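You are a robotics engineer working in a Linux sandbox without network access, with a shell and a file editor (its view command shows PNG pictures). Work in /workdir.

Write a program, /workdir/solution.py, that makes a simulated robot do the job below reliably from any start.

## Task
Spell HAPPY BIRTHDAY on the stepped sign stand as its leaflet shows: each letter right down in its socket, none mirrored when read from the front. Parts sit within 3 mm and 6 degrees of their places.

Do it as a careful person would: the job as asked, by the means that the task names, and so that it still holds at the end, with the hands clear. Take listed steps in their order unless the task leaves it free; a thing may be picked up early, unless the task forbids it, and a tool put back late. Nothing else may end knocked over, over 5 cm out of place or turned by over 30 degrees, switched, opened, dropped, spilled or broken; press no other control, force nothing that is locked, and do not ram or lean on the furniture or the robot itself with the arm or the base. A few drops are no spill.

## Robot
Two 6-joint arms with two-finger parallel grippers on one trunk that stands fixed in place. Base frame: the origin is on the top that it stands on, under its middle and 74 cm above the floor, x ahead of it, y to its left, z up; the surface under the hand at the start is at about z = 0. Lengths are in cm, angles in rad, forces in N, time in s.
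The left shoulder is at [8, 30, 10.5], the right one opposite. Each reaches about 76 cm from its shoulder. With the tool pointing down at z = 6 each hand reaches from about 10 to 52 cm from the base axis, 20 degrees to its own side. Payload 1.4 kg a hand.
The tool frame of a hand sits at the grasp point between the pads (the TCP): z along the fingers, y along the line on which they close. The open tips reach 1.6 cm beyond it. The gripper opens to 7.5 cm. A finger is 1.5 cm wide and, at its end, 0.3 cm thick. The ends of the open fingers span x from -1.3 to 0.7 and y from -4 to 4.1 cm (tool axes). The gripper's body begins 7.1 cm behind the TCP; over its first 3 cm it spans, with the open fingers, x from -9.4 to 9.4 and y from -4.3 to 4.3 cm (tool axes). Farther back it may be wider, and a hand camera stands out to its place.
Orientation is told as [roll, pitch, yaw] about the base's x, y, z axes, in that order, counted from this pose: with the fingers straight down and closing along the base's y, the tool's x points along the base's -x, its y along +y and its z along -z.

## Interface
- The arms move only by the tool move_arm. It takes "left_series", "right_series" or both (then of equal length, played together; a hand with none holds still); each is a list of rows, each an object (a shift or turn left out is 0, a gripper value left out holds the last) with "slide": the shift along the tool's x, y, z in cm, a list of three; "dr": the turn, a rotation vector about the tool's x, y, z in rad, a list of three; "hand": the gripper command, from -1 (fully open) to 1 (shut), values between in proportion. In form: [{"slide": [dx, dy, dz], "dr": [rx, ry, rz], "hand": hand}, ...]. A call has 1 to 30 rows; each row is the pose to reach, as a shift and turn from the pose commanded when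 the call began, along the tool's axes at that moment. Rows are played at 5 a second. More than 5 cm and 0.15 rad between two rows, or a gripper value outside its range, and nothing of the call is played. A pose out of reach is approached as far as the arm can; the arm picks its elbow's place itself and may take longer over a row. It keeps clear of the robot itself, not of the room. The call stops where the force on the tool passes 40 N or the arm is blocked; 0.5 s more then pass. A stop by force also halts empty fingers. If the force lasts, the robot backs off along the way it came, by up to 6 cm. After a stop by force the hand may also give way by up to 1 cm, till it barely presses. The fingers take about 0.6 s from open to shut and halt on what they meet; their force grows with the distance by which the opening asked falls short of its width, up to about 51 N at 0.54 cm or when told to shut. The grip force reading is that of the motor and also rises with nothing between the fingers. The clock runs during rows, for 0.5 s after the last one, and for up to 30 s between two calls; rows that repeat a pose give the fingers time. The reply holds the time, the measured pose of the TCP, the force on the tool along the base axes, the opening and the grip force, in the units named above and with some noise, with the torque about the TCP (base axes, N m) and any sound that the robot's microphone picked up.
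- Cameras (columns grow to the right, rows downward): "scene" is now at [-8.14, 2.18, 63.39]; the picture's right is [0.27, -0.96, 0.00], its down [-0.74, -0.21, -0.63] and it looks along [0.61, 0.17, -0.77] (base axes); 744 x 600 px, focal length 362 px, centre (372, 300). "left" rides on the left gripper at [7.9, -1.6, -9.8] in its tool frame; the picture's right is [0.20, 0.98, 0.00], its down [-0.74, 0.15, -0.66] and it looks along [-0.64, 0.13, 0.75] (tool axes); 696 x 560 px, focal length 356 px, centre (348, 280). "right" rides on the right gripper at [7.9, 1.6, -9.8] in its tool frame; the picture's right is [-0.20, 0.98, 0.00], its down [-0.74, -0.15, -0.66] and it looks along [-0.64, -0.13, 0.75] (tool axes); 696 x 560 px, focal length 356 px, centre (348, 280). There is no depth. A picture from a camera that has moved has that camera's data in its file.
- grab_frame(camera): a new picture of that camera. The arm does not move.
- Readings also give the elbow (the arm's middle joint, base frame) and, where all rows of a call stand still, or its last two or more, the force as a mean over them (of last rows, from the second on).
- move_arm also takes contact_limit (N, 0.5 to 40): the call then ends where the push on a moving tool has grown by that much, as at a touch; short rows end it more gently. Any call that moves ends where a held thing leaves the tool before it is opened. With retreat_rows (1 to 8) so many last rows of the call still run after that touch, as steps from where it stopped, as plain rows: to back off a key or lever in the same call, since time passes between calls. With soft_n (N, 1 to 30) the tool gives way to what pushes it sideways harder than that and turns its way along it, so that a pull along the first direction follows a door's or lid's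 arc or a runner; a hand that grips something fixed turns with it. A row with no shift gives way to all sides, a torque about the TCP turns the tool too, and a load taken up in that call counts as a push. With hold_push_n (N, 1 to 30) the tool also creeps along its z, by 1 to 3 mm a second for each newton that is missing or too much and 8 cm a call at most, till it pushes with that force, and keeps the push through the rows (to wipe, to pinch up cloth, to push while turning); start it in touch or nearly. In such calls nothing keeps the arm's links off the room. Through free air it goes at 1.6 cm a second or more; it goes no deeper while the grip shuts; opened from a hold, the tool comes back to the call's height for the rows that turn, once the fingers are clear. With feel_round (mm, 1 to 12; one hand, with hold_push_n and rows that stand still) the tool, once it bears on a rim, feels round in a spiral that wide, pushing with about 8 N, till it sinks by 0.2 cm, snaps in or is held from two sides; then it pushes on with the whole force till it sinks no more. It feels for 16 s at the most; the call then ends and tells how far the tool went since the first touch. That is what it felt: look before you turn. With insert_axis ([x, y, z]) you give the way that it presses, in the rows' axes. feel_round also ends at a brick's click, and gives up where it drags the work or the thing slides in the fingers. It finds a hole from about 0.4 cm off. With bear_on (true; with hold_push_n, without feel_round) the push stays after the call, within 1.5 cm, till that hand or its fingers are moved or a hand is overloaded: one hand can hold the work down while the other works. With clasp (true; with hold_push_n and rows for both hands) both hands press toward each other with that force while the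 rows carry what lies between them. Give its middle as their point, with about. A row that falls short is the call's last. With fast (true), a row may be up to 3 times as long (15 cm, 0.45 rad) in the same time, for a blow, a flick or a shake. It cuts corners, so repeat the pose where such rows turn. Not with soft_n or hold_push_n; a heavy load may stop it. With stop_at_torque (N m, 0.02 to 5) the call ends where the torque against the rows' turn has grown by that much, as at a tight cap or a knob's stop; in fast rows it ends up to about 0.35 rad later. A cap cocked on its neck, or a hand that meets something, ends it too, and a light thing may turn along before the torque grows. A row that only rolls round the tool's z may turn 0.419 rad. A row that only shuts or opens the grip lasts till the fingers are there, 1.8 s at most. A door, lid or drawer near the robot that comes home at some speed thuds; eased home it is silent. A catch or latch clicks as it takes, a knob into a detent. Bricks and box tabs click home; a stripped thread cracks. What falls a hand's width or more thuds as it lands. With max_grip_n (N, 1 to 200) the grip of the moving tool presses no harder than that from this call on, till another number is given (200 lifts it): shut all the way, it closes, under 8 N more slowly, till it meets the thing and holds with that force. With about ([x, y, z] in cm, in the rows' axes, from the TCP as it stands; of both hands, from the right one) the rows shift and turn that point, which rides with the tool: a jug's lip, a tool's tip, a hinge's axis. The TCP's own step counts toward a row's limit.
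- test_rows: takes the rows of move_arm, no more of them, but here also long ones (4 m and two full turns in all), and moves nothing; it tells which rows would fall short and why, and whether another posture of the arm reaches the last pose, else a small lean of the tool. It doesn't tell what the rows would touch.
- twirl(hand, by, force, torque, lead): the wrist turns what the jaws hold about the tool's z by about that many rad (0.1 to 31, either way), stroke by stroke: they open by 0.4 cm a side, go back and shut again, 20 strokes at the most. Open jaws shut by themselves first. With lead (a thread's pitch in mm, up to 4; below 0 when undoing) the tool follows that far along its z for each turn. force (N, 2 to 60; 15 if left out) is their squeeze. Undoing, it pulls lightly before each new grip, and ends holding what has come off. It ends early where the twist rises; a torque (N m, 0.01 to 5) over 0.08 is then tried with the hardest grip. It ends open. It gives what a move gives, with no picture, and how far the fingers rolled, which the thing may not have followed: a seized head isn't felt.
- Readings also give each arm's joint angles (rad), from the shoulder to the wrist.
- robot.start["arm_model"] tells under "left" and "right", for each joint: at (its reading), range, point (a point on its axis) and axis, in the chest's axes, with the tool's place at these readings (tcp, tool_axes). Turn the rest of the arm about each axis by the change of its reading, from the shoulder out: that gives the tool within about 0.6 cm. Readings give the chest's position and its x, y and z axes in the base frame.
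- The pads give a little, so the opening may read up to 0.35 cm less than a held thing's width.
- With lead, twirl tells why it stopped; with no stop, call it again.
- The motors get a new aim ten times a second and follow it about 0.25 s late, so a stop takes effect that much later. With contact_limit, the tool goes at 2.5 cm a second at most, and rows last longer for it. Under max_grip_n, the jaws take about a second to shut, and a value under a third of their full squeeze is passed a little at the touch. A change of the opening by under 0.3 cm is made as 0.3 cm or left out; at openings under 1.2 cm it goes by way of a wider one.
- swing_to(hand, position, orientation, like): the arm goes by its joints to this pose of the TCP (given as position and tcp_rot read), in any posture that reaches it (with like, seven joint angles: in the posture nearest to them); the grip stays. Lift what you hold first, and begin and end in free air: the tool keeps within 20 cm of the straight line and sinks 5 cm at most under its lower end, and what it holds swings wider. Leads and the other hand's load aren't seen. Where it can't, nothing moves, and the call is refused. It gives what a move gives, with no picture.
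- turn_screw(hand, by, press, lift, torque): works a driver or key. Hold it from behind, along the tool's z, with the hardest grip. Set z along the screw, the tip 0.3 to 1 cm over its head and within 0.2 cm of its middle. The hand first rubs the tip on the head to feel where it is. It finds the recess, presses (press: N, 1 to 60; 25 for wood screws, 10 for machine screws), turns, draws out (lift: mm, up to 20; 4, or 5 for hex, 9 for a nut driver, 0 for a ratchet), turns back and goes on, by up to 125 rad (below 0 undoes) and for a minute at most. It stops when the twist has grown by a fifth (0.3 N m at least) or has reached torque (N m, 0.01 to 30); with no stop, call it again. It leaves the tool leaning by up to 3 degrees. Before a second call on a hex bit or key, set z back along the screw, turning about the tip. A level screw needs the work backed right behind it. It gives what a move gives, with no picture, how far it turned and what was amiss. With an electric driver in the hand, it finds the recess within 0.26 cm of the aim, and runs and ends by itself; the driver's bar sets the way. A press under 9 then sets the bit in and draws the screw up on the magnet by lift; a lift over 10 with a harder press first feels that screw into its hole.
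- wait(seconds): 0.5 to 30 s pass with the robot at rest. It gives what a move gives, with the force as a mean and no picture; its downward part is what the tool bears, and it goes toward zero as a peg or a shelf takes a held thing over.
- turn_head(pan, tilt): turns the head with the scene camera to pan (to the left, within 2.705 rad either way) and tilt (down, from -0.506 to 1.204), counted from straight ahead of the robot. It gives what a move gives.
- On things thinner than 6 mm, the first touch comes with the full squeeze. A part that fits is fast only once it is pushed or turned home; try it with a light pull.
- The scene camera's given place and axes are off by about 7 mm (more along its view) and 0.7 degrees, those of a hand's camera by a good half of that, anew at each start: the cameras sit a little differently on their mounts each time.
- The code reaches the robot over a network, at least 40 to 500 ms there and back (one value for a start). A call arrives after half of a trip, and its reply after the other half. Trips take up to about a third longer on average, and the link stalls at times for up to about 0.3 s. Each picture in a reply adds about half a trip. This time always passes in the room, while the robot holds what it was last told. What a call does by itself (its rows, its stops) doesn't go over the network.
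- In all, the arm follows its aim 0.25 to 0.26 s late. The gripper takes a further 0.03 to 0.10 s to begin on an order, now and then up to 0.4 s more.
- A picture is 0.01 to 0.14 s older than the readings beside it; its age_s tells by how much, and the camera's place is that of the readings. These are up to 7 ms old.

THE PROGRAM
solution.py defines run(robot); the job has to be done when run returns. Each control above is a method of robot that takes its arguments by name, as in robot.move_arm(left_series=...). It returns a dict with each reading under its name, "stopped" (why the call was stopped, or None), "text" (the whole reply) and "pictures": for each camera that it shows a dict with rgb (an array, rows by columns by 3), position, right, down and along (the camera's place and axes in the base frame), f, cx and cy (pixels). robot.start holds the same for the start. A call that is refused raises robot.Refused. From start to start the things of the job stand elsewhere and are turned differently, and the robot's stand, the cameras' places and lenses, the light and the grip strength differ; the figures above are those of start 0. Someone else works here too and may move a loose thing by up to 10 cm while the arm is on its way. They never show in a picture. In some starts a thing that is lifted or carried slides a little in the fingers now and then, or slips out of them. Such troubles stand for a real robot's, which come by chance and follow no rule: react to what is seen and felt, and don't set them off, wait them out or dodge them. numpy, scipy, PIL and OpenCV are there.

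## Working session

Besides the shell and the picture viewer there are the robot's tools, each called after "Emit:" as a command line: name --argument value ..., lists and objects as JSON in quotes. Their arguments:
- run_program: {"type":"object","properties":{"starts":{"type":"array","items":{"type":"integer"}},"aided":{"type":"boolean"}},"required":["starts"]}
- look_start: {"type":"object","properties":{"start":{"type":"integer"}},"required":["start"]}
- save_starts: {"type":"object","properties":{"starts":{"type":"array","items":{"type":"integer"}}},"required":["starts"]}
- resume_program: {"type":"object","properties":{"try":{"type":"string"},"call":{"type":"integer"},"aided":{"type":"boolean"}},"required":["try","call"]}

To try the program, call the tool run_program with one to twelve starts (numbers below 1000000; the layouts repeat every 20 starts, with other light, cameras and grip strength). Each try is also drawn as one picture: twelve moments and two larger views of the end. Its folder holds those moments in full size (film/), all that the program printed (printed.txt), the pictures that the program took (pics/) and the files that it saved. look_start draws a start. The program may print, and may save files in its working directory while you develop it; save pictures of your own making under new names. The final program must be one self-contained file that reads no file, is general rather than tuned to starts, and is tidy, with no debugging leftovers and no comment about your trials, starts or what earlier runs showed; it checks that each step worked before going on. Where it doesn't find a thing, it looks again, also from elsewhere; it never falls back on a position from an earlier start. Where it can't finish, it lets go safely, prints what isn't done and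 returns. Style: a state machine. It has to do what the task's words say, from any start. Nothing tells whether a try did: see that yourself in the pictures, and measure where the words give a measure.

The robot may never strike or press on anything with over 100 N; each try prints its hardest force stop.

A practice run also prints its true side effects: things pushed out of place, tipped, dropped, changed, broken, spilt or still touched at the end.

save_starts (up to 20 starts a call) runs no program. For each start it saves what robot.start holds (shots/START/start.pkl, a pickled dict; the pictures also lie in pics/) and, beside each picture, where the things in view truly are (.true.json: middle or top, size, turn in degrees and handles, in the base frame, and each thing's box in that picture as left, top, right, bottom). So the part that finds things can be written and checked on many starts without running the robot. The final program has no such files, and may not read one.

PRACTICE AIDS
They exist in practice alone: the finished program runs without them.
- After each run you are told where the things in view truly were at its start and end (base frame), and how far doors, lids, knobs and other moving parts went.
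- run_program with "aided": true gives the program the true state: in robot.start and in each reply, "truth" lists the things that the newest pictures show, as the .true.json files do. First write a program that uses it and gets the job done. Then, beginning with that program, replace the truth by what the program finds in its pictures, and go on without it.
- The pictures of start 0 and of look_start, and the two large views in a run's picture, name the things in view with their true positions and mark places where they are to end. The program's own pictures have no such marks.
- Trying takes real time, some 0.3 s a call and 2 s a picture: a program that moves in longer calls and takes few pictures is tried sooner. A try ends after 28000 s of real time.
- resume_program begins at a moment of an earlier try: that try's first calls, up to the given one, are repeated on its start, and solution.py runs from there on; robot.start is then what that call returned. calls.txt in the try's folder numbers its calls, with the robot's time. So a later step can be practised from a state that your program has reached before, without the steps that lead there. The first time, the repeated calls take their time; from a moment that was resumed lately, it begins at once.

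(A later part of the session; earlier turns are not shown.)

View /workdir/view/c404.png

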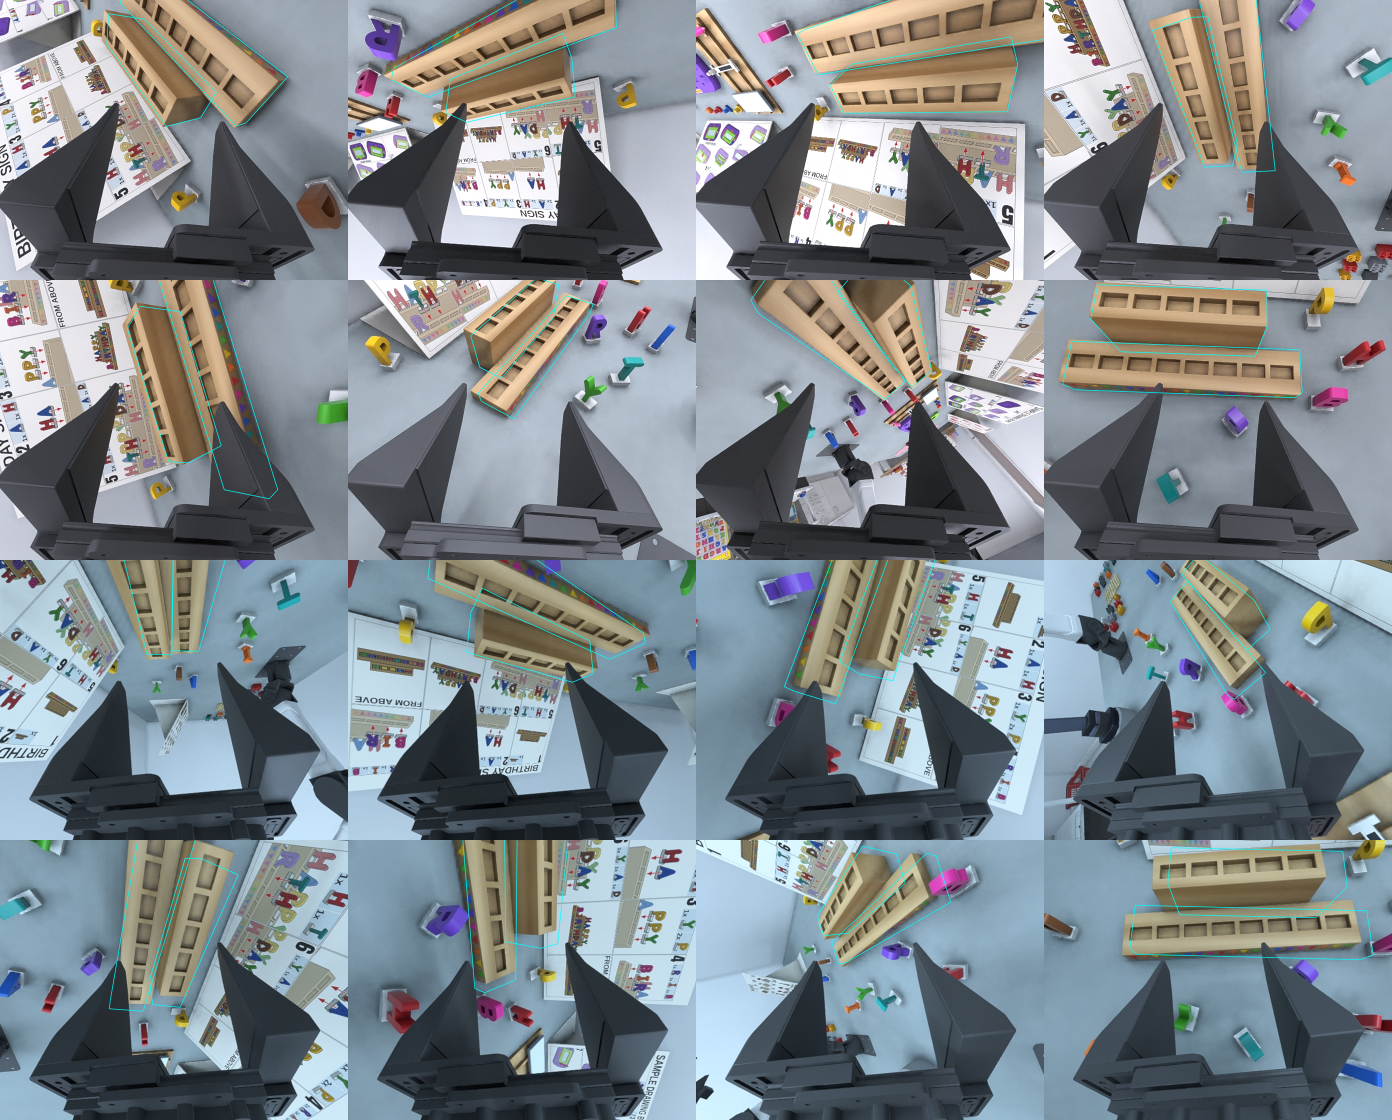

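```bash
cd /workdir; ls; ls dev | head -120; wc -l src/*; cat src/s3_vision.py
```

```text
dev
pics
runs
shots
solution.py
src
src_019
src_029
src_032
start0
view
D.pkl
ba.py
ba2.py
ba3.py
build.py
cal
cal.pkl
col.py
col2.py
dbg.py
det.py
drop.py
ed.py
err.py
exp1.py
exp2.py
exp3.py
exp4.py
exp5.py
exp6.py
exp7.py
exp8.py
exp9.py
exp_base.py
faults.py
gl.py
gl2.py
gl3.py
items.pkl
kin.py
lf.py
lf2.py
lg.py
lint.py
main.py
mine.py
off.py
poses.pkl
poses.py
push.py
sight.pkl
sol.py
standfit.py
t1.py
t10.py
t11.py
t12.py
t13.py
t14.py
t15.py
t16.py
t17.py
t18.py
t19.py
t2.py
t20.py
t21.py
t22.py
t23.py
t24.py
t25.py
t26.py
t27.py
t28.py
t29.py
t3.py
t30.py
t31.py
t32.py
t33.py
t34.py
t35.py
t36.py
t37.py
t38.py
t39.py
t4.py
t40.py
t5.py
t50.py
t51.py
t52.py
t53.py
t54.py
t55.py
t56.py
t57.py
t6.py
t60.py
t61.py
t62.py
t63.py
t64.py
t65.py
t66.py
t67.py
t68.py
t7.py
t70.py
t71.py
t72.py
t73.py
t74.py
t75.py
t76.py
t77.py
t78.py
t79.py
t8.py
t9.py
tidy1.py
util.py
   116 src/s1_geometry.py
   247 src/s2_shapes.py
   171 src/s3_vision.py
   138 src/s4_kinematics.py
   277 src/s5_arm.py
   339 src/s6_finding.py
   313 src/s7_planning.py
   587 src/s8_job.py
  2188 total

# ---------------------------------------------------------------- vision

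# Ranges of hue (degrees) and of saturation for each surface, with the table taken as grey.
COLOURS = {'B': [(312, 346, 0.35, 1)], 'H': [(346, 369, 0.38, 1)], 'I': [(9, 24, 0.42, 1), (9, 29, 0.7, 1)],
           'D': [(9, 24.5, 0.32, 1)], 'P': [(35, 60, 0.52, 1), (29, 60, 0.72, 1)], 'Y': [(80, 135, 0.3, 1)],
           'T': [(155, 197, 0.3, 1)], 'A': [(203, 240, 0.3, 1)], 'R': [(248, 292, 0.25, 1)],
           'wood': [(23.5, 37, 0.27, 0.72)], 'pale': [(0, 361, -1, 0.22)]}
# The same where the light is so strong that the red is cut off, which makes colours paler and yellower.
GLARING = COLOURS | {'B': [(298, 346, 0.33, 1)], 'H': [(346, 373, 0.35, 1)], 'D': [(14, 30, 0.32, 1)],
                     'I': [(14, 31, 0.45, 1), (14, 41, 0.56, 1)], 'P': [(41, 62, 0.51, 1)],
                     'wood': [(30, 62, 0.14, 0.51)], 'pale': [(0, 361, -1, 0.14)]}
DARK = 0.62     # brightness below which the fingers lie


def table_colour(pictures, part=np.s_[:240:4, ::4]):
    """The middling colour of what is nearly grey in that part of the pictures. Glare tells nothing of its tint."""
    pixels = np.vstack([np.asarray(picture['rgb'], np.float32)[part].reshape(-1, 3) for picture in pictures])
    most, least = pixels.max(1), pixels.min(1)
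    plain = (most - least < 0.25 * most) & (most > 70)
    if not (plain & (most < 225)).any():
        return np.full(3, max(np.median(pixels), 70))
    tint = np.median(pixels[plain & (most < 225)], axis=0)
    return tint / tint.max() * np.median(most[plain])


def within(ranges, hue, saturation):
    return np.any([((hue >= first) & (hue < last) | (hue < last - 360)) & (saturation > least) & (saturation <= most)
                   for first, last, least, most in ranges], axis=0)


class View:
    """A picture with the pose of its camera and the bodies of the robot that hide things in it."""

    def __init__(self, picture, grey, pose, screens=()):
        self.pose, self.screens = pose, list(screens)
        self.focal, self.centre = picture['f'], np.array([picture['cx'], picture['cy']]) - 0.5
        rgb, grey = cv2.GaussianBlur(np.asarray(picture['rgb'], np.float32), (0, 0), 0.7), np.float32(grey)
        self.image, self.glare, self.size = rgb / grey, rgb[..., 0] > 248, np.array(rgb.shape[1::-1])
        colours = np.where(self.glare[..., None], rgb / grey.mean(), self.image)
        self.hue, self.saturation, self.value = cv2.split(cv2.cvtColor(colours, cv2.COLOR_RGB2HSV))
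        self.masks = {}

    @property
    def eye(self):
        return self.pose[:3, 3]

    def mask(self, colour):
        if colour not in self.masks:
            inside = within(COLOURS[colour], self.hue, self.saturation)
            inside[self.glare] = within(GLARING[colour], self.hue[self.glare], self.saturation[self.glare])
            inside &= self.value > (0.55 if colour == 'pale' else 0.15)
            self.masks[colour] = inside.astype(np.uint8)
        return self.masks[colour]

    def depth(self, points):
        return (points - self.eye) @ self.pose[:3, 2]

    def project(self, points):
        local = (points - self.eye) @ self.pose[:3, :3]
        return self.centre + self.focal * local[..., :2] / np.maximum(local[..., 2:], 0.5)

    def rays(self, pixels):
        flat = (np.asarray(pixels) - self.centre) / self.focal
        return np.insert(flat, 2, 1, axis=-1) @ self.pose[:3, :3].T

    def at_height(self, pixels, height):
        rays = self.rays(pixels)
        return self.eye + rays * (height - self.eye[2]) / np.minimum(rays[..., 2:], -0.02)

    def shows(self, points, others=(), border=4):
        """Which of the points lie in the picture with nothing in front of them."""
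        pixels = self.project(points)
        seen = (self.depth(points) > 3) & (pixels > border).all(1) & (pixels < self.size - 1 - border).all(1)
        sight = unit(points - self.eye)
        reach = np.linalg.norm(points - self.eye, axis=1)
        for body in (*self.screens, *others):
            near = seen & (np.linalg.norm(np.cross(sight, body.middle - self.eye), axis=1) < body.shape.radius)
            if near.any():
                seen[near] = body.cast(self.eye, points[near]) > 1 - 0.12 / reach[near]
        return seen

    def find_edges(self, body, others, reach, colours):
        """Search across each expected edge of the body for the edge in the picture.

        Returns model points, the pixels found, the normals there and how many were sought.
        """
        found, sought = [], 0
        for colour in colours or body.shape.rims:
            points, tangents, outward, crease = body.shape.rims[colour].edges(place(inverse(body.pose), self.eye))
            marks = place(body.pose, points)
            seen = self.shows(marks, [body, *others])
            for other in others:
                near = seen & (np.linalg.norm(marks - other.middle, axis=1) < other.shape.radius + 0.3)
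                if near.any():
                    seen[near] = other.distance(marks[near]) > (0.3 if body.shape is STAND else 0.12)
            if not seen.any():
                continue
            points, tangents, outward, crease = points[seen], tangents[seen], outward[seen], crease[seen, None]
            pixels, ahead, aside = (self.project(place(body.pose, points + 0.01 * step))
                                    for step in (0, tangents, outward))
            normals = unit((ahead - pixels)[:, ::-1] * [1, -1])
            normals *= np.sign(dot(aside - pixels, normals))[:, None]
            offsets = np.arange(-reach - 3, reach + 4)
            line = (pixels[:, None] + offsets[:, None] * normals[:, None]).astype(np.float32)
            profile = cv2.remap(self.image, line, None, cv2.INTER_LINEAR, borderMode=cv2.BORDER_REPLICATE)
            own = cv2.remap(self.mask(colour), line, None, cv2.INTER_NEAREST)
            change = profile[:, 4:-2] - profile[:, 2:-4]
            strength, darker = np.sqrt((change ** 2).mean(2)), change.mean(2) < 0
            inner, outer = np.maximum(own[:, :-6], own[:, 1:-5]), own[:, 6:]
            if colour in LETTERS:
                likely = inner * (1 - np.minimum(outer, own[:, 5:-1]))
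            else:
                likely = inner * np.where(crease, outer * darker, np.where(outer, 0.5 * darker, 1))
            peak = np.zeros(strength.shape, bool)
            peak[:, 1:-1] = (strength[:, 1:-1] >= strength[:, :-2]) & (strength[:, 1:-1] > strength[:, 2:])
            nearness = np.exp(-(offsets[3:-3] / reach) ** 2)
            score = np.minimum(strength, 0.2) * (strength > 0.03) * likely * peak * nearness
            good = score.max(1) > 0.01
            best = score.argmax(1)[good]
            before, at, after = (strength[good, best + i] for i in (-1, 0, 1))
            offset = best - reach + 0.5 * (before - after) / np.minimum(before - 2 * at + after, -1e-6)
            found.append((points[good], pixels[good] + offset[:, None] * normals[good], normals[good]))
            sought += len(points)
        empty = (np.zeros((0, 3)), np.zeros((0, 2)), np.zeros((0, 2)))
        return (*map(np.vstack, zip(empty, *found)), sought)

    def edge_errors(self, pose, pivot, points, pixels, normals):
        """Pixel errors of edge points, and their rates for a twist of the pose about the pivot."""
        to_camera = inverse(self.pose) @ pose
        local = place(to_camera, points)
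        errors = dot(self.project(place(pose, points)) - pixels, normals)
        rate = np.column_stack([normals, -dot(normals, local[:, :2]) / local[:, 2]]) * self.focal / local[:, 2:]
        rate = rate @ (to_camera @ pivot)[:3, :3]
        return errors, np.hstack([rate, np.cross(place(inverse(pivot), points), rate)])


@dataclass
class Fit:
    pose: np.ndarray
    hits: int               # edge points that lie where the pose has them
    sought: int
    information: np.ndarray  # of the twist about the pivot

    @property
    def share(self):
        return self.hits / max(self.sought, 1)


def fit_pose(shape, guess, views, spread, reaches, others=(), colours=None, pivot=np.eye(4), prior=None):
    """Move a shape until its edges lie on those in the views.

    The spread tells how far the pose may be from the prior (the guess, if none is given),
    as a twist of the pivot, a frame fixed to the shape.
    The reaches are the search widths in pixels, round by round.
    """
    pose, prior = guess, (guess if prior is None else prior) @ pivot
    stiffness = np.diag(np.asarray(spread, float) ** -2)
    for reach in reaches:
        edges = [view.find_edges(Body(shape, pose), others, reach, colours) for view in views]
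        scale = 0.7 if reach <= 3 else reach / 2.5
        for _ in range(3):
            errors, rates = map(np.concatenate, zip(*(view.edge_errors(pose, pivot, *found[:3])
                                                      for view, found in zip(views, edges))))
            weights = 0.3 / (scale + errors ** 2 / scale) ** 2
            information = rates.T @ (rates * weights[:, None])
            pull = rates.T @ (weights * errors) - stiffness @ twist_between(pose @ pivot, prior)
            pose = pose @ pivot @ from_twist(-np.linalg.solve(information + stiffness, pull)) @ inverse(pivot)
    pose = from_axes(pose[:3, :3].T, pose[:3, 3])
    return Fit(pose, int((abs(errors) < 0.9).sum()), sum(found[3] for found in edges), information)
```

```bash
cd /workdir; grep -n "table_colour\|grey" src/*.py; cat dev/t75.py dev/t78.py dev/t79.py
```

```text
src/s3_vision.py:4:# Ranges of hue (degrees) and of saturation for each surface, with the table taken as grey.
src/s3_vision.py:16:def table_colour(pictures, part=np.s_[:240:4, ::4]):
src/s3_vision.py:17:    """The middling colour of what is nearly grey in that part of the pictures. Glare tells nothing of its tint."""
src/s3_vision.py:35:    def __init__(self, picture, grey, pose, screens=()):
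src/s3_vision.py:38:        rgb, grey = cv2.GaussianBlur(np.asarray(picture['rgb'], np.float32), (0, 0), 0.7), np.float32(grey)
src/s3_vision.py:39:        self.image, self.glare, self.size = rgb / grey, rgb[..., 0] > 248, np.array(rgb.shape[1::-1])
src/s3_vision.py:40:        colours = np.where(self.glare[..., None], rgb / grey.mean(), self.image)
src/s5_arm.py:25:        self.grey = table_colour([robot.start['pictures'][side]])
src/s5_arm.py:99:        return View(picture, self.grey, *self.outlook(posture))
src/s8_job.py:28:        self.head_grey = table_colour([robot.start['pictures']['scene']], np.s_[250:500:4, 150:600:4])
src/s8_job.py:86:        return View(picture, self.head_grey, pose @ self.head_error, screens)
src/s8_job.py:303:                arm.grey = table_colour(pictures)
src/s8_job.py:306:        views = [(arm, posture, View(picture, arm.grey, *arm.outlook(posture))) for arm, picture, posture in shots]
import glob,cv2,numpy as np,sys,os,pickle
S=sorted(int(os.path.basename(d)) for d in glob.glob('../shots/*'))
R={}
for cam in ('left','right','scene'):
    F=[]
    for s in S:
        im=cv2.imread('../shots/%d/pics/000_%s.png'%(s,cam)).astype(np.float32); g=im.mean(2)
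        hp=g-cv2.GaussianBlur(g,(0,0),1.0); noise=np.median(abs(hp))
        g1,g2=cv2.GaussianBlur(g,(0,0),0.8),cv2.GaussianBlur(g,(0,0),2.5)
        e=lambda x:np.percentile(np.hypot(*np.gradient(x)),99.5)
        px=im.reshape(-1,3); mx,mn=px.max(1),px.min(1); pl=np.median(px[(mx-mn<0.3*mx)&(mx>70)],axis=0)
        F.append([g.mean(),(im.max(2)>=252).mean(),noise,e(g1)/e(g2),pl[2]/pl[1],pl[0]/pl[1],np.percentile(g,2)])
    F=np.array(F); R[cam]=F
    for k,name in enumerate(('mean','clip','noise','sharp','r/g','b/g','black')):
        o=np.argsort(F[:,k]); f=lambda I:' '.join('%d:%.3g'%(S[i],F[i,k]) for i in I)
        print(cam,name,'| low',f(o[:4]),'| med %.3g'%np.median(F[:,k]),'| high',f(o[-6:]))
# calibration and letter finding with the pictures made brighter or darker
from lg import *
import sys,types
def gain(rgb,g): return np.clip(rgb*g,0,255).astype(np.uint8)
for run in sys.argv[1:]:
    L=loadlog(run); C=[l for l in L if l['state']=='calibrate'][-16:]; first=[l for l in L if l['state']=='pick'][0]
    for level in (None,100,210,250,280):
        arms={h:Arm(types.SimpleNamespace(start=ST0),h) for h in SIDES}; shots=[]
        for l in C:
            pic=dict(l['pic']); g0=[x for x in L if x['side']==l['side']][-1]['grey'].mean()
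            pic['rgb']=gain(cv2.imdecode(pic['rgb'],1),level/g0 if level else 1); shots.append((arms[l['side']],pic,l['posture']))
        for a in arms.values(): a.grey=table_colour([p for e,p,_ in shots if e is a])
        stand=C[0]['stand']
        for k in range(2):
            S=[Sighting(a,q,v,ft) for a,p,q in shots if (ft:=sight_stand(v:=a.make_view(p,q),stand))]
            stand,S=calibrate(S,stand)
        if level is None: ref={h:(a.errors.copy(),a.mount.copy()) for h,a in arms.items()}
        job=Job.__new__(Job); job.room=room=Room(list(arms.values())); room.set_stand(stand); room.leaflet.pose=first['leaflet']; job.hints=[]
        for a,p,q in shots: job.observe(a.make_view(p,q))
        known=[(k,p) for k,p in first['loose']]
        err=[min([difference(k,p,x.pose) for k,p in known if k==x.kind],default=(9,9)) for x in room.loose]
        print(run,level,[a.grey.round() for a in arms.values()],len(S),'share %.2f'%min(s.fit.share for s in S),'mount',[round(float(gap(ref[h][1],a.mount)[0]),2) for h,a in arms.items()],
              ''.join(sorted(x.kind for x in room.loose)),'err',np.max(err,axis=0).round(2),'q %.2f'%np.median([x.quality for x in room.loose]),'hints',len(job.hints),flush=True)
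from lg import *
L=loadlog(sys.argv[1]); C=[l for l in L if l['state']=='calibrate'][-16:]
arms={h:Arm(types.SimpleNamespace(start=ST0),h) for h in SIDES}
shots=[]
for l in C:
    pic=dict(l['pic']); pic['rgb']=cv2.imdecode(pic['rgb'],1); shots.append((arms[l['side']],pic,l['posture']))
for a in arms.values(): a.grey=table_colour([p for e,p,_ in shots if e is a]); print(a.side,a.grey)
stand=C[0]['stand']; ims=[]
for k in range(2):
    S=[]
    for a,p,q in shots:
        v=a.make_view(p,q); ft=sight_stand(v,stand)
        print(k,a.side,ft and (ft.hits,round(ft.share,2),twist_between(stand,ft.pose)), v.mask('wood').sum())
        if ft: S.append(Sighting(a,q,v,ft))
        if k==0:
            im=p['rgb'][:,:,::-1].copy(); wire(im,v,Body(STAND,stand),k=1); ims.append(cv2.resize(im,None,fx=.5,fy=.5,interpolation=cv2.INTER_AREA))
    stand,S=calibrate(S,stand); print(len(S),[s.arm.side for s in S])
cv2.imwrite('../view/c404.png',np.vstack([np.hstack(ims[i:i+4]) for i in range(0,16,4)]))
```

```bash
cd /workdir; cat src/s6_finding.py
```

```text
# ---------------------------------------------------------------- finding the things

GOOD, FAIR, POOR = 0.75, 0.58, 0.35     # qualities of fit: enough to recognise a letter, to confirm it, to doubt it
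SURE = 0.15                             # lead from which it is known which side of a letter is the front


def blobs(mask, least):
    """Pixel coordinates of each patch of the mask that has at least that many."""
    count, parts, stats, _ = cv2.connectedComponentsWithStats(mask)
    for index in range(1, count):
        left, top, width, height, area = stats[index]
        if area >= least:
            yield np.argwhere(parts[top:top + height, left:left + width] == index)[:, ::-1] + [left, top]


def letters_in(stand, seats):
    return [Body(LETTERS[SEATS[number][0]], stand @ SEATS[number][1]) for number in seats]


def find_stand(view, seats=(), last=None):
    """The stand in a picture from afar, or None. It has letters in those seats, and is near its last pose."""
    def fit_from(guess, reaches=(8, 6, 4, 3, 3), others=()):
        return fit_pose(STAND, guess, [view], [3, 3, 0.5, 0.02, 0.02, 0.3], reaches, others)

    centre, radius = (np.zeros(2), 80) if last is None else (last[:2, 3], 18)
    fits = []
    for pixels in blobs(cv2.morphologyEx(view.mask('wood'), cv2.MORPH_OPEN, np.ones((3, 3))), 600):
        points = view.at_height(pixels, 3.5)[:, :2]
        if np.linalg.norm(np.median(points, axis=0) - centre) > radius:
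            continue
        middle, sides, angle = cv2.minAreaRect(points.astype(np.float32))
        if not 20 < max(sides) < 50:
            continue
        yaw = math.radians(angle + (90 if sides[1] > sides[0] else 0))
        for half, back, aslant in itertools.product((0, math.pi), (-4, -2, 0, 2, 4), (-0.1, 0, 0.1)):
            fits.append(fit_from(on_table(*middle, yaw + half + aslant) @ shift(back * Y)))
    if not fits:
        return None
    rough = max(fits, key=lambda fit: fit.hits).pose
    for aside, back in itertools.product((-PITCH, -PITCH / 2, 0, PITCH / 2, PITCH), (-1.5, 0, 1.5)):
        fits.append(fit_from(on_table(*rough[:2, 3], heading(rough)) @ shift([aside, back, 0])))
    best = max((fit_from(fit.pose, (3, 3), letters_in(fit.pose, seats))
                for fit in sorted(fits, key=lambda fit: fit.hits)[-8:]), key=lambda fit: fit.hits)
    return best if best.hits > 150 - 7 * len(seats) and best.share > 0.55 - 0.015 * len(seats) else None


def confirm_stand(view, stand, seats, others):
    """How the stand fits at a pose; None if it fits better when shifted by whole sockets, which look alike."""
    kept, *shifted = (fit_pose(STAND, pose, [view], [0.1, 0.1, 0.1, 0.003, 0.003, 0.005], (3, 3),
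                               letters_in(pose, seats) + others)
                      for pose in (stand @ shift(count * PITCH * X) for count in (0, -1, 1, -2, 2)))
    note('  confirm', kept.sought, kept.hits, max(fit.hits for fit in shifted))
    return kept if max(fit.hits for fit in shifted) < 1.08 * kept.hits + 12 else None


def cover_wood(view, stand):
    """The pose of the stand, turned round the camera until its outline covers the wood in the picture."""
    def cover(vectors):
        pixels = view.project(view.eye + rays @ Rotation.from_rotvec(-vectors).as_matrix())
        return cv2.remap(evidence, pixels.astype(np.float32), None, cv2.INTER_NEAREST).sum(1)

    evidence = np.where(view.mask('wood'), 1, -1 * (view.value > DARK)).astype(np.float32)
    rays = 30 * view.rays(np.mgrid[-150:view.size[0] + 150:12, -150:view.size[1] + 150:12].reshape(2, -1).T)
    rays = rays[np.isfinite(Body(STAND, stand).cast(view.eye, view.eye + rays))]
    if not len(rays):
        return stand
    ticks = np.linspace(-0.24, 0.24, 25)
    turns = np.array(list(itertools.product(ticks, ticks, ticks[::3]))) @ view.pose[:3, :3].T
    covers = np.concatenate([cover(batch) for batch in np.array_split(turns, 100)])
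    return turn_about(view.eye, turns[covers.argmax()]) @ stand


def sight_stand(view, stand):
    """Fit the stand in a hand's picture, or None. The camera may point well off, and the sockets look alike."""
    def best_fit(guesses):
        fits = [fit_pose(STAND, guess, [view], np.repeat([1.5, 0.06], 3), (24, 16, 10, 6, 4, 3, 3),
                         pivot=shift(place(inverse(guess), view.eye))) for guess in guesses]
        return max(fits, key=lambda fit: fit.hits)

    covering, steps = cover_wood(view, stand), (0 * X, -PITCH / 3 * X, PITCH / 3 * X, -0.8 * Y, 0.8 * Y)
    best = best_fit([stand, *(covering @ shift(step) for step in steps)])
    best = best_fit([best.pose @ shift(aside * X) for aside in (-PITCH, 0, PITCH)])
    return best if best.hits > 120 and best.share > 0.6 else None


def find_leaflet(view, guess):
    """The card behind the stand: the pose at which its outline has paper inside and less light outside."""
    half, _, ridge, height = LEAFLET_SIZE
    up = unit(np.array([0, ridge, height]))
    foot = np.linspace(-half, half, 40)[:, None] * X
    rise = np.linspace(1, math.hypot(ridge, height), 20)[:, None] * up
    outline = np.vstack([foot, foot + rise[-1], rise - half * X, rise + half * X])
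    outward = np.repeat([-up, up, -X, X], [40, 40, 20, 20], axis=0)
    best = guess
    for span, margin in (([10, 5, 0.2], 0.7), ([1.5, 1, 0.04], 0.3)):
        poses = np.array([best @ on_table(*step) for step in itertools.product(*np.linspace(-1, 1, 15) * np.c_[span])])
        sides = [np.einsum('nij,kj->nki', poses[:, :3, :3], outline + way * margin * outward) + poses[:, None, :3, 3]
                 for way in (-1, 1)]
        inner, outer = (cv2.remap(view.value, view.project(side).astype(np.float32), None, cv2.INTER_LINEAR)
                        for side in sides)
        best = poses[(np.clip(inner - outer, -0.15, 0.15) * (outer > 0.7)).mean(1).argmax()]
    return best


class Patch:
    """What a view tells about one colour round a point: 1 where it is, -1 where not, 0 where hidden."""

    DENSITY = 9.0   # pixels per cm

    def __init__(self, view, kind, point, radius, others):
        self.view, (self.glyph, self.foot) = view, LETTERS[kind].solids
        self.scale = self.DENSITY * view.depth(point) / view.focal
        self.size = int(2 * radius * self.DENSITY)
        self.origin = view.project(point) - self.size / 2 / self.scale
        ticks = np.arange(self.size) / self.scale
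        pixels = (np.stack(np.meshgrid(ticks, ticks), -1) + self.origin).astype(np.float32)
        own, hue, saturation = (cv2.remap(layer, pixels, None, cv2.INTER_NEAREST)
                                for layer in (view.mask(kind), view.hue, view.saturation))
        coarse = pixels[::2, ::2]
        points = view.eye + view.rays(coarse.reshape(-1, 2)) * (view.depth(point) - 1.0)
        clear = view.shows(points, others, border=0).reshape(coarse.shape[:2]).astype(np.uint8)
        clear = cv2.erode(cv2.resize(clear, own.shape, interpolation=cv2.INTER_NEAREST), np.ones((3, 3))) > 0
        coloured = (saturation > 0.4) & ((hue < 23) | (hue > 36) | (saturation > 0.72))
        self.evidence = (clear * np.where(own > 0, 1, np.where(coloured, -0.3, -1))).astype(np.float32)

    def draw(self, pose):
        """Where the colour of a letter at that pose shows."""
        canvas, layers = np.zeros((self.size, self.size), np.uint8), [(self.glyph.pieces, 1)]
        if (self.view.eye - pose[:3, 3]) @ pose[:3, 2] < FOOT[2]:
            layers.append((self.foot.corners[None], 0))
        for pieces, colour in layers:
            for piece in ((self.view.project(place(pose, pieces)) - self.origin) * self.scale * 16).astype(np.int32):
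                cv2.fillConvexPoly(canvas, cv2.convexHull(piece), colour, cv2.LINE_8, 4)
        return canvas

    def slide(self, pose):
        """Shift a pose over the table to where its outline covers the colour best; with that cover."""
        canvas = self.draw(pose)
        left, top, width, height = cv2.boundingRect(canvas)
        if width == 0:
            return 0.0, pose
        template = canvas[top:top + height, left:left + width].astype(np.float32)
        _, best, _, corner = cv2.minMaxLoc(cv2.matchTemplate(self.evidence, template, cv2.TM_CCORR))
        middle, step = place(pose, 3 * Z), np.subtract(corner, (left, top)) / self.scale
        moved = self.view.at_height(self.view.project(middle) + step, middle[2])
        return best, shift(moved - middle) @ pose

    def overlap(self, pose):
        """Agreement of the glyph's outline with the colour (0 to 1), and the share of it that is in sight."""
        canvas = self.draw(pose)
        inside, near = canvas > 0, cv2.dilate(canvas, np.ones((11, 11))) > 0
        core = cv2.erode(canvas, np.ones((3, 3))) > 0
        both = (inside & (self.evidence > 0)).sum()
        wrong = -self.evidence[core & (self.evidence < 0)].sum() + (near & ~inside & (self.evidence > 0)).sum()
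        return both / max(both + wrong, 1), (self.evidence[inside] != 0).sum() / max(inside.sum(), 1)


@dataclass(eq=False)
class Letter(Body):
    kind: str = ''
    quality: float = 0.0    # how well it fitted the picture, 0 to 1
    lead: float = 0.0       # by how much better than when turned round
    range: float = 99.0     # how far off the camera was
    cover: float = 0.0      # how well its outline agreed with the colour, where that could be seen

    @property
    def upright(self):
        return self.pose[2, 2] > 0.97

    def resting(self):
        """The pose, set exactly on the table if the letter nearly rests there."""
        for rest in RESTS[self.kind]:
            flat = self.pose @ inverse(rest)
            if flat[2, 2] > 0.985 and flat[2, 3] < 0.6:
                return on_table(*flat[:2, 3], heading(flat)) @ rest
        return self.pose

    def update(self, seen):
        """Take over a new sighting, unless an earlier one from much nearer agrees with it."""
        length, angle = difference(self.kind, seen.pose, self.pose)
        if seen.range < 1.3 * self.range or length > 0.03 * seen.range or angle > 0.8:
            self.pose, self.range, self.quality = seen.pose, seen.range, seen.quality
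        self.lead = seen.lead


def judge(view, kind, guess, others, spread=(1, 1, 0.15, 0.008, 0.008, 0.3), reaches=(8, 5, 3, 3)):
    """Fit a letter from a guess at its pose, and tell how well it fits. The spread is in the table's axes."""
    level = shift(place(guess, 2.5 * Z))
    shape, own = LETTERS[kind], inverse(guess) @ level
    fit = fit_pose(shape, guess, [view], spread, reaches, others, [kind], pivot=own)
    letter = Letter(shape, fit.pose, kind)
    overlap, in_sight = Patch(view, kind, letter.middle, 4.5, others).overlap(fit.pose)
    letter.range = float(np.linalg.norm(letter.middle - view.eye))
    letter.quality = overlap * (0.5 + 0.5 * fit.share) * min(1, in_sight / 0.6)
    letter.cover = overlap * min(1, in_sight / 0.3)
    return letter


def with_lead(found):
    """The best of several fits of a letter, with its lead over those that are turned otherwise."""
    best = max(found, key=lambda letter: letter.quality)
    rivals = [letter.quality for letter in found if difference(best.kind, letter.pose, best.pose)[1] > 0.8]
    best.lead = best.quality - max(rivals, default=0)
    return best


def match_letter(view, kind, pixels, others, rests):
    """The letter that explains a patch of colour best, among the given ways of resting on the table."""
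    height = np.mean([place(rest, 3 * Z)[2] for rest in rests])
    point = view.at_height(pixels.mean(0), height)
    extent = np.ptp(pixels, axis=0).max() * view.depth(point) / view.focal
    patch = Patch(view, kind, point, np.clip(extent / 2 + 2.5, 5, 8), others)
    tries = []
    for rest, yaw in itertools.product(rests, np.arange(0, 2 * math.pi, math.pi / 12)):
        pose = turn(yaw * Z) @ rest
        tries.append(patch.slide(shift((point - place(pose, 3 * Z)) * [1, 1, 0]) @ pose))
    found = []
    for _, pose in sorted(tries, key=lambda each: -each[0]):
        if all(difference(kind, pose, other.pose)[1] > 0.4 for other in found):
            found.append(judge(view, kind, pose, others))
        if len(found) == 3:
            break
    best = max(found, key=lambda letter: letter.quality)
    if kind in ONE_WAY:
        found.append(judge(view, kind, patch.slide(best.pose @ turn(math.pi * Z))[1], others))
    return with_lead(found)


def match_upright(view, kind, pixels, others):
    """The letter that stands on the table at a patch of colour, or None. The I glows more than the D."""
    glow = np.median((view.saturation + 0.25 * view.value)[pixels[:, 1], pixels[:, 0]])
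    if kind in 'ID' and (kind == 'I') != (glow > 0.95):
        return None
    letter = match_letter(view, kind, pixels, others, RESTS[kind][:1])
    if GOOD < letter.quality < 0.95 and letter.range < 45:
        if letter.quality < match_letter(view, kind, pixels, others, RESTS[kind][1:]).quality - 0.03:
            return None
    return letter if letter.quality > GOOD else None


def match_fallen(patches, kind, guess, others):
    """The letter near a point, in any pose, that best explains a patch of colour in each of several views."""
    shape, views = LETTERS[kind], [view for view, _ in patches]
    rays = unit(np.array([view.rays(pixels.mean(0)) for view, pixels in patches]))
    across = np.eye(3) - rays[:, :, None] * rays[:, None]
    pull = np.einsum('nij,nj->i', across, [view.eye - guess for view in views])
    point = guess + np.linalg.solve(across.sum(0) + 0.01 * np.eye(3), pull)
    windows, middle = [Patch(view, kind, point, 5, others) for view in views], shift(3.1 * Z)

    def fit_from(pose):
        fit = fit_pose(shape, pose, views, np.repeat([1, 0.3], 3), (12, 8, 5, 3, 3), others, pivot=middle)
        overlap = np.mean([window.overlap(fit.pose)[0] for window in windows])
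        distance = float(np.linalg.norm(point - views[0].eye))
        return Letter(shape, fit.pose, kind, overlap * (0.7 + 0.3 * fit.share), range=distance)

    poses = [shift(point) @ turn(vector) @ inverse(middle) for vector in Rotation.random(2500, 0).as_rotvec()]
    poses.sort(key=lambda pose: -sum(window.slide(pose)[0] for window in windows))
    found = [fit_from(pose) for pose in poses[:24]]
    found.append(fit_from(max(found, key=lambda letter: letter.quality).pose @ turn(math.pi * Z)))
    best = with_lead(found)
    best.quality = np.mean([judge(view, kind, best.pose, others, np.repeat([0.3, 0.03], 3)).quality for view in views])
    return best


def in_sight(view, letter, others, share=0.65):
    """Whether most of a letter should show in the view."""
    glyph = letter.shape.solids[0]
    marks = np.vstack([np.insert(glyph.segments.mean(1), 1, 0, axis=1), glyph.bounds.corners])
    return view.shows(place(letter.pose, marks), others).mean() > share


def find_again(view, letter, others):
    """A known letter where it was, or close by. Doubt about its front is weighed anew."""
    patch = Patch(view, letter.kind, letter.middle, 5.5, others)

    def near(pose):
        return max((judge(view, letter.kind, guess, others) for guess in (pose, patch.slide(pose)[1])),
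                   key=lambda each: each.quality)

    seen = near(letter.resting())
    seen.lead = letter.lead
    if letter.kind in ONE_WAY and letter.lead < 2 * SURE and letter.upright:
        turned = near(letter.resting() @ turn(math.pi * Z))
        lead = letter.lead + seen.quality - turned.quality
        seen = seen if lead >= 0 else turned
        seen.lead = abs(lead)
    return seen


def likenesses(kind, pose):
    """The poses in which a letter looks the same as in this one."""
    return [pose] if kind in ONE_WAY else [pose, pose @ turn(math.pi * Z)]


def difference(kind, pose, other):
    """Distance of the middles and angle between two poses of a letter."""
    middle = shift(2.5 * Z)
    return min((gap(like @ middle, other @ middle) for like in likenesses(kind, pose)), key=lambda pair: pair[1])


def find_hold(view, letter, tool, hold, others, lifted):
    """How the tool holds a letter, given how it should. Once lifted, the letter may have slid down."""
    def fit_from(twist, spread, reaches=(6, 4, 3, 3)):
        guess = level @ from_twist(twist) @ inverse(level) @ pose
        return fit_pose(letter.shape, guess, [view], spread, reaches, others, pivot=inverse(pose) @ level, prior=pose)

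    pose, level = tool @ inverse(hold), level_frame(tool)
    kept = fit_from(np.zeros(6), [0.06, 0.1, 0.05, 0.015, 0.01, 0.015])
    if lifted:
        fits = [fit_from([0, 0, -drop, 0, lean, 0], [0.08, 0.1, 0.5, 0.01, 0.05, 0.01])
                for drop, lean in itertools.product((0.3, 0.6, 0.9, 1.3), (-0.12, 0, 0.12))]
        fits = [fit for fit in fits if fit.pose[2, 3] < pose[2, 3] and fit.hits > 1.15 * kept.hits + 5]
    else:
        fits = [fit_from([aside, 0, 0, 0, 0, 0], [0.5, 0.15, 0.06, 0.02, 0.01, 0.02], (9, 6, 4, 3, 3))
                for aside in (-0.7, -0.35, 0, 0.35, 0.7)]
    best = max([kept, *fits], key=lambda fit: fit.hits)
    note('  hold', kept.hits, best.hits, best.sought, twist_between(pose, best.pose), 'MOVED' if best is not kept and lifted else '')
    return inverse(best.pose) @ tool


def colour_patches(view, bodies):
    """Kind, pixels and place of each patch of a letter's colour and size that none of the bodies explains."""
    taken = np.zeros(view.hue.shape, np.uint8)
    for letter in bodies + view.screens:
        if isinstance(letter, Letter) and view.depth(letter.middle) > 4:
            for piece in view.project(place(letter.pose, letter.shape.solids[0].pieces)).astype(np.int32):
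                cv2.fillConvexPoly(taken, cv2.convexHull(piece), 1)
    free = 1 - cv2.dilate(taken, np.ones((5, 5)))
    stand, leaflet = (next(body for body in bodies if body.shape is shape) for shape in (STAND, LEAFLET))
    for kind in LETTERS:
        for pixels in blobs(view.mask(kind) & free, 40):
            point = view.at_height(pixels.mean(0), 2.5)
            if not view.shows(point[None], [stand])[0] and (part := stand.cast(view.eye, point[None])[0]) < 1:
                point = view.eye + part * (point - view.eye) - 1.5 * unit(point - view.eye)
            area = len(pixels) * (view.depth(point) / view.focal) ** 2
            near = np.linalg.norm(point - view.eye) < 85 and np.linalg.norm(point - stand.middle) < 55
            if near and 2.0 < area < 45 and view.shows(point[None], [leaflet])[0]:
                yield kind, pixels, point
```

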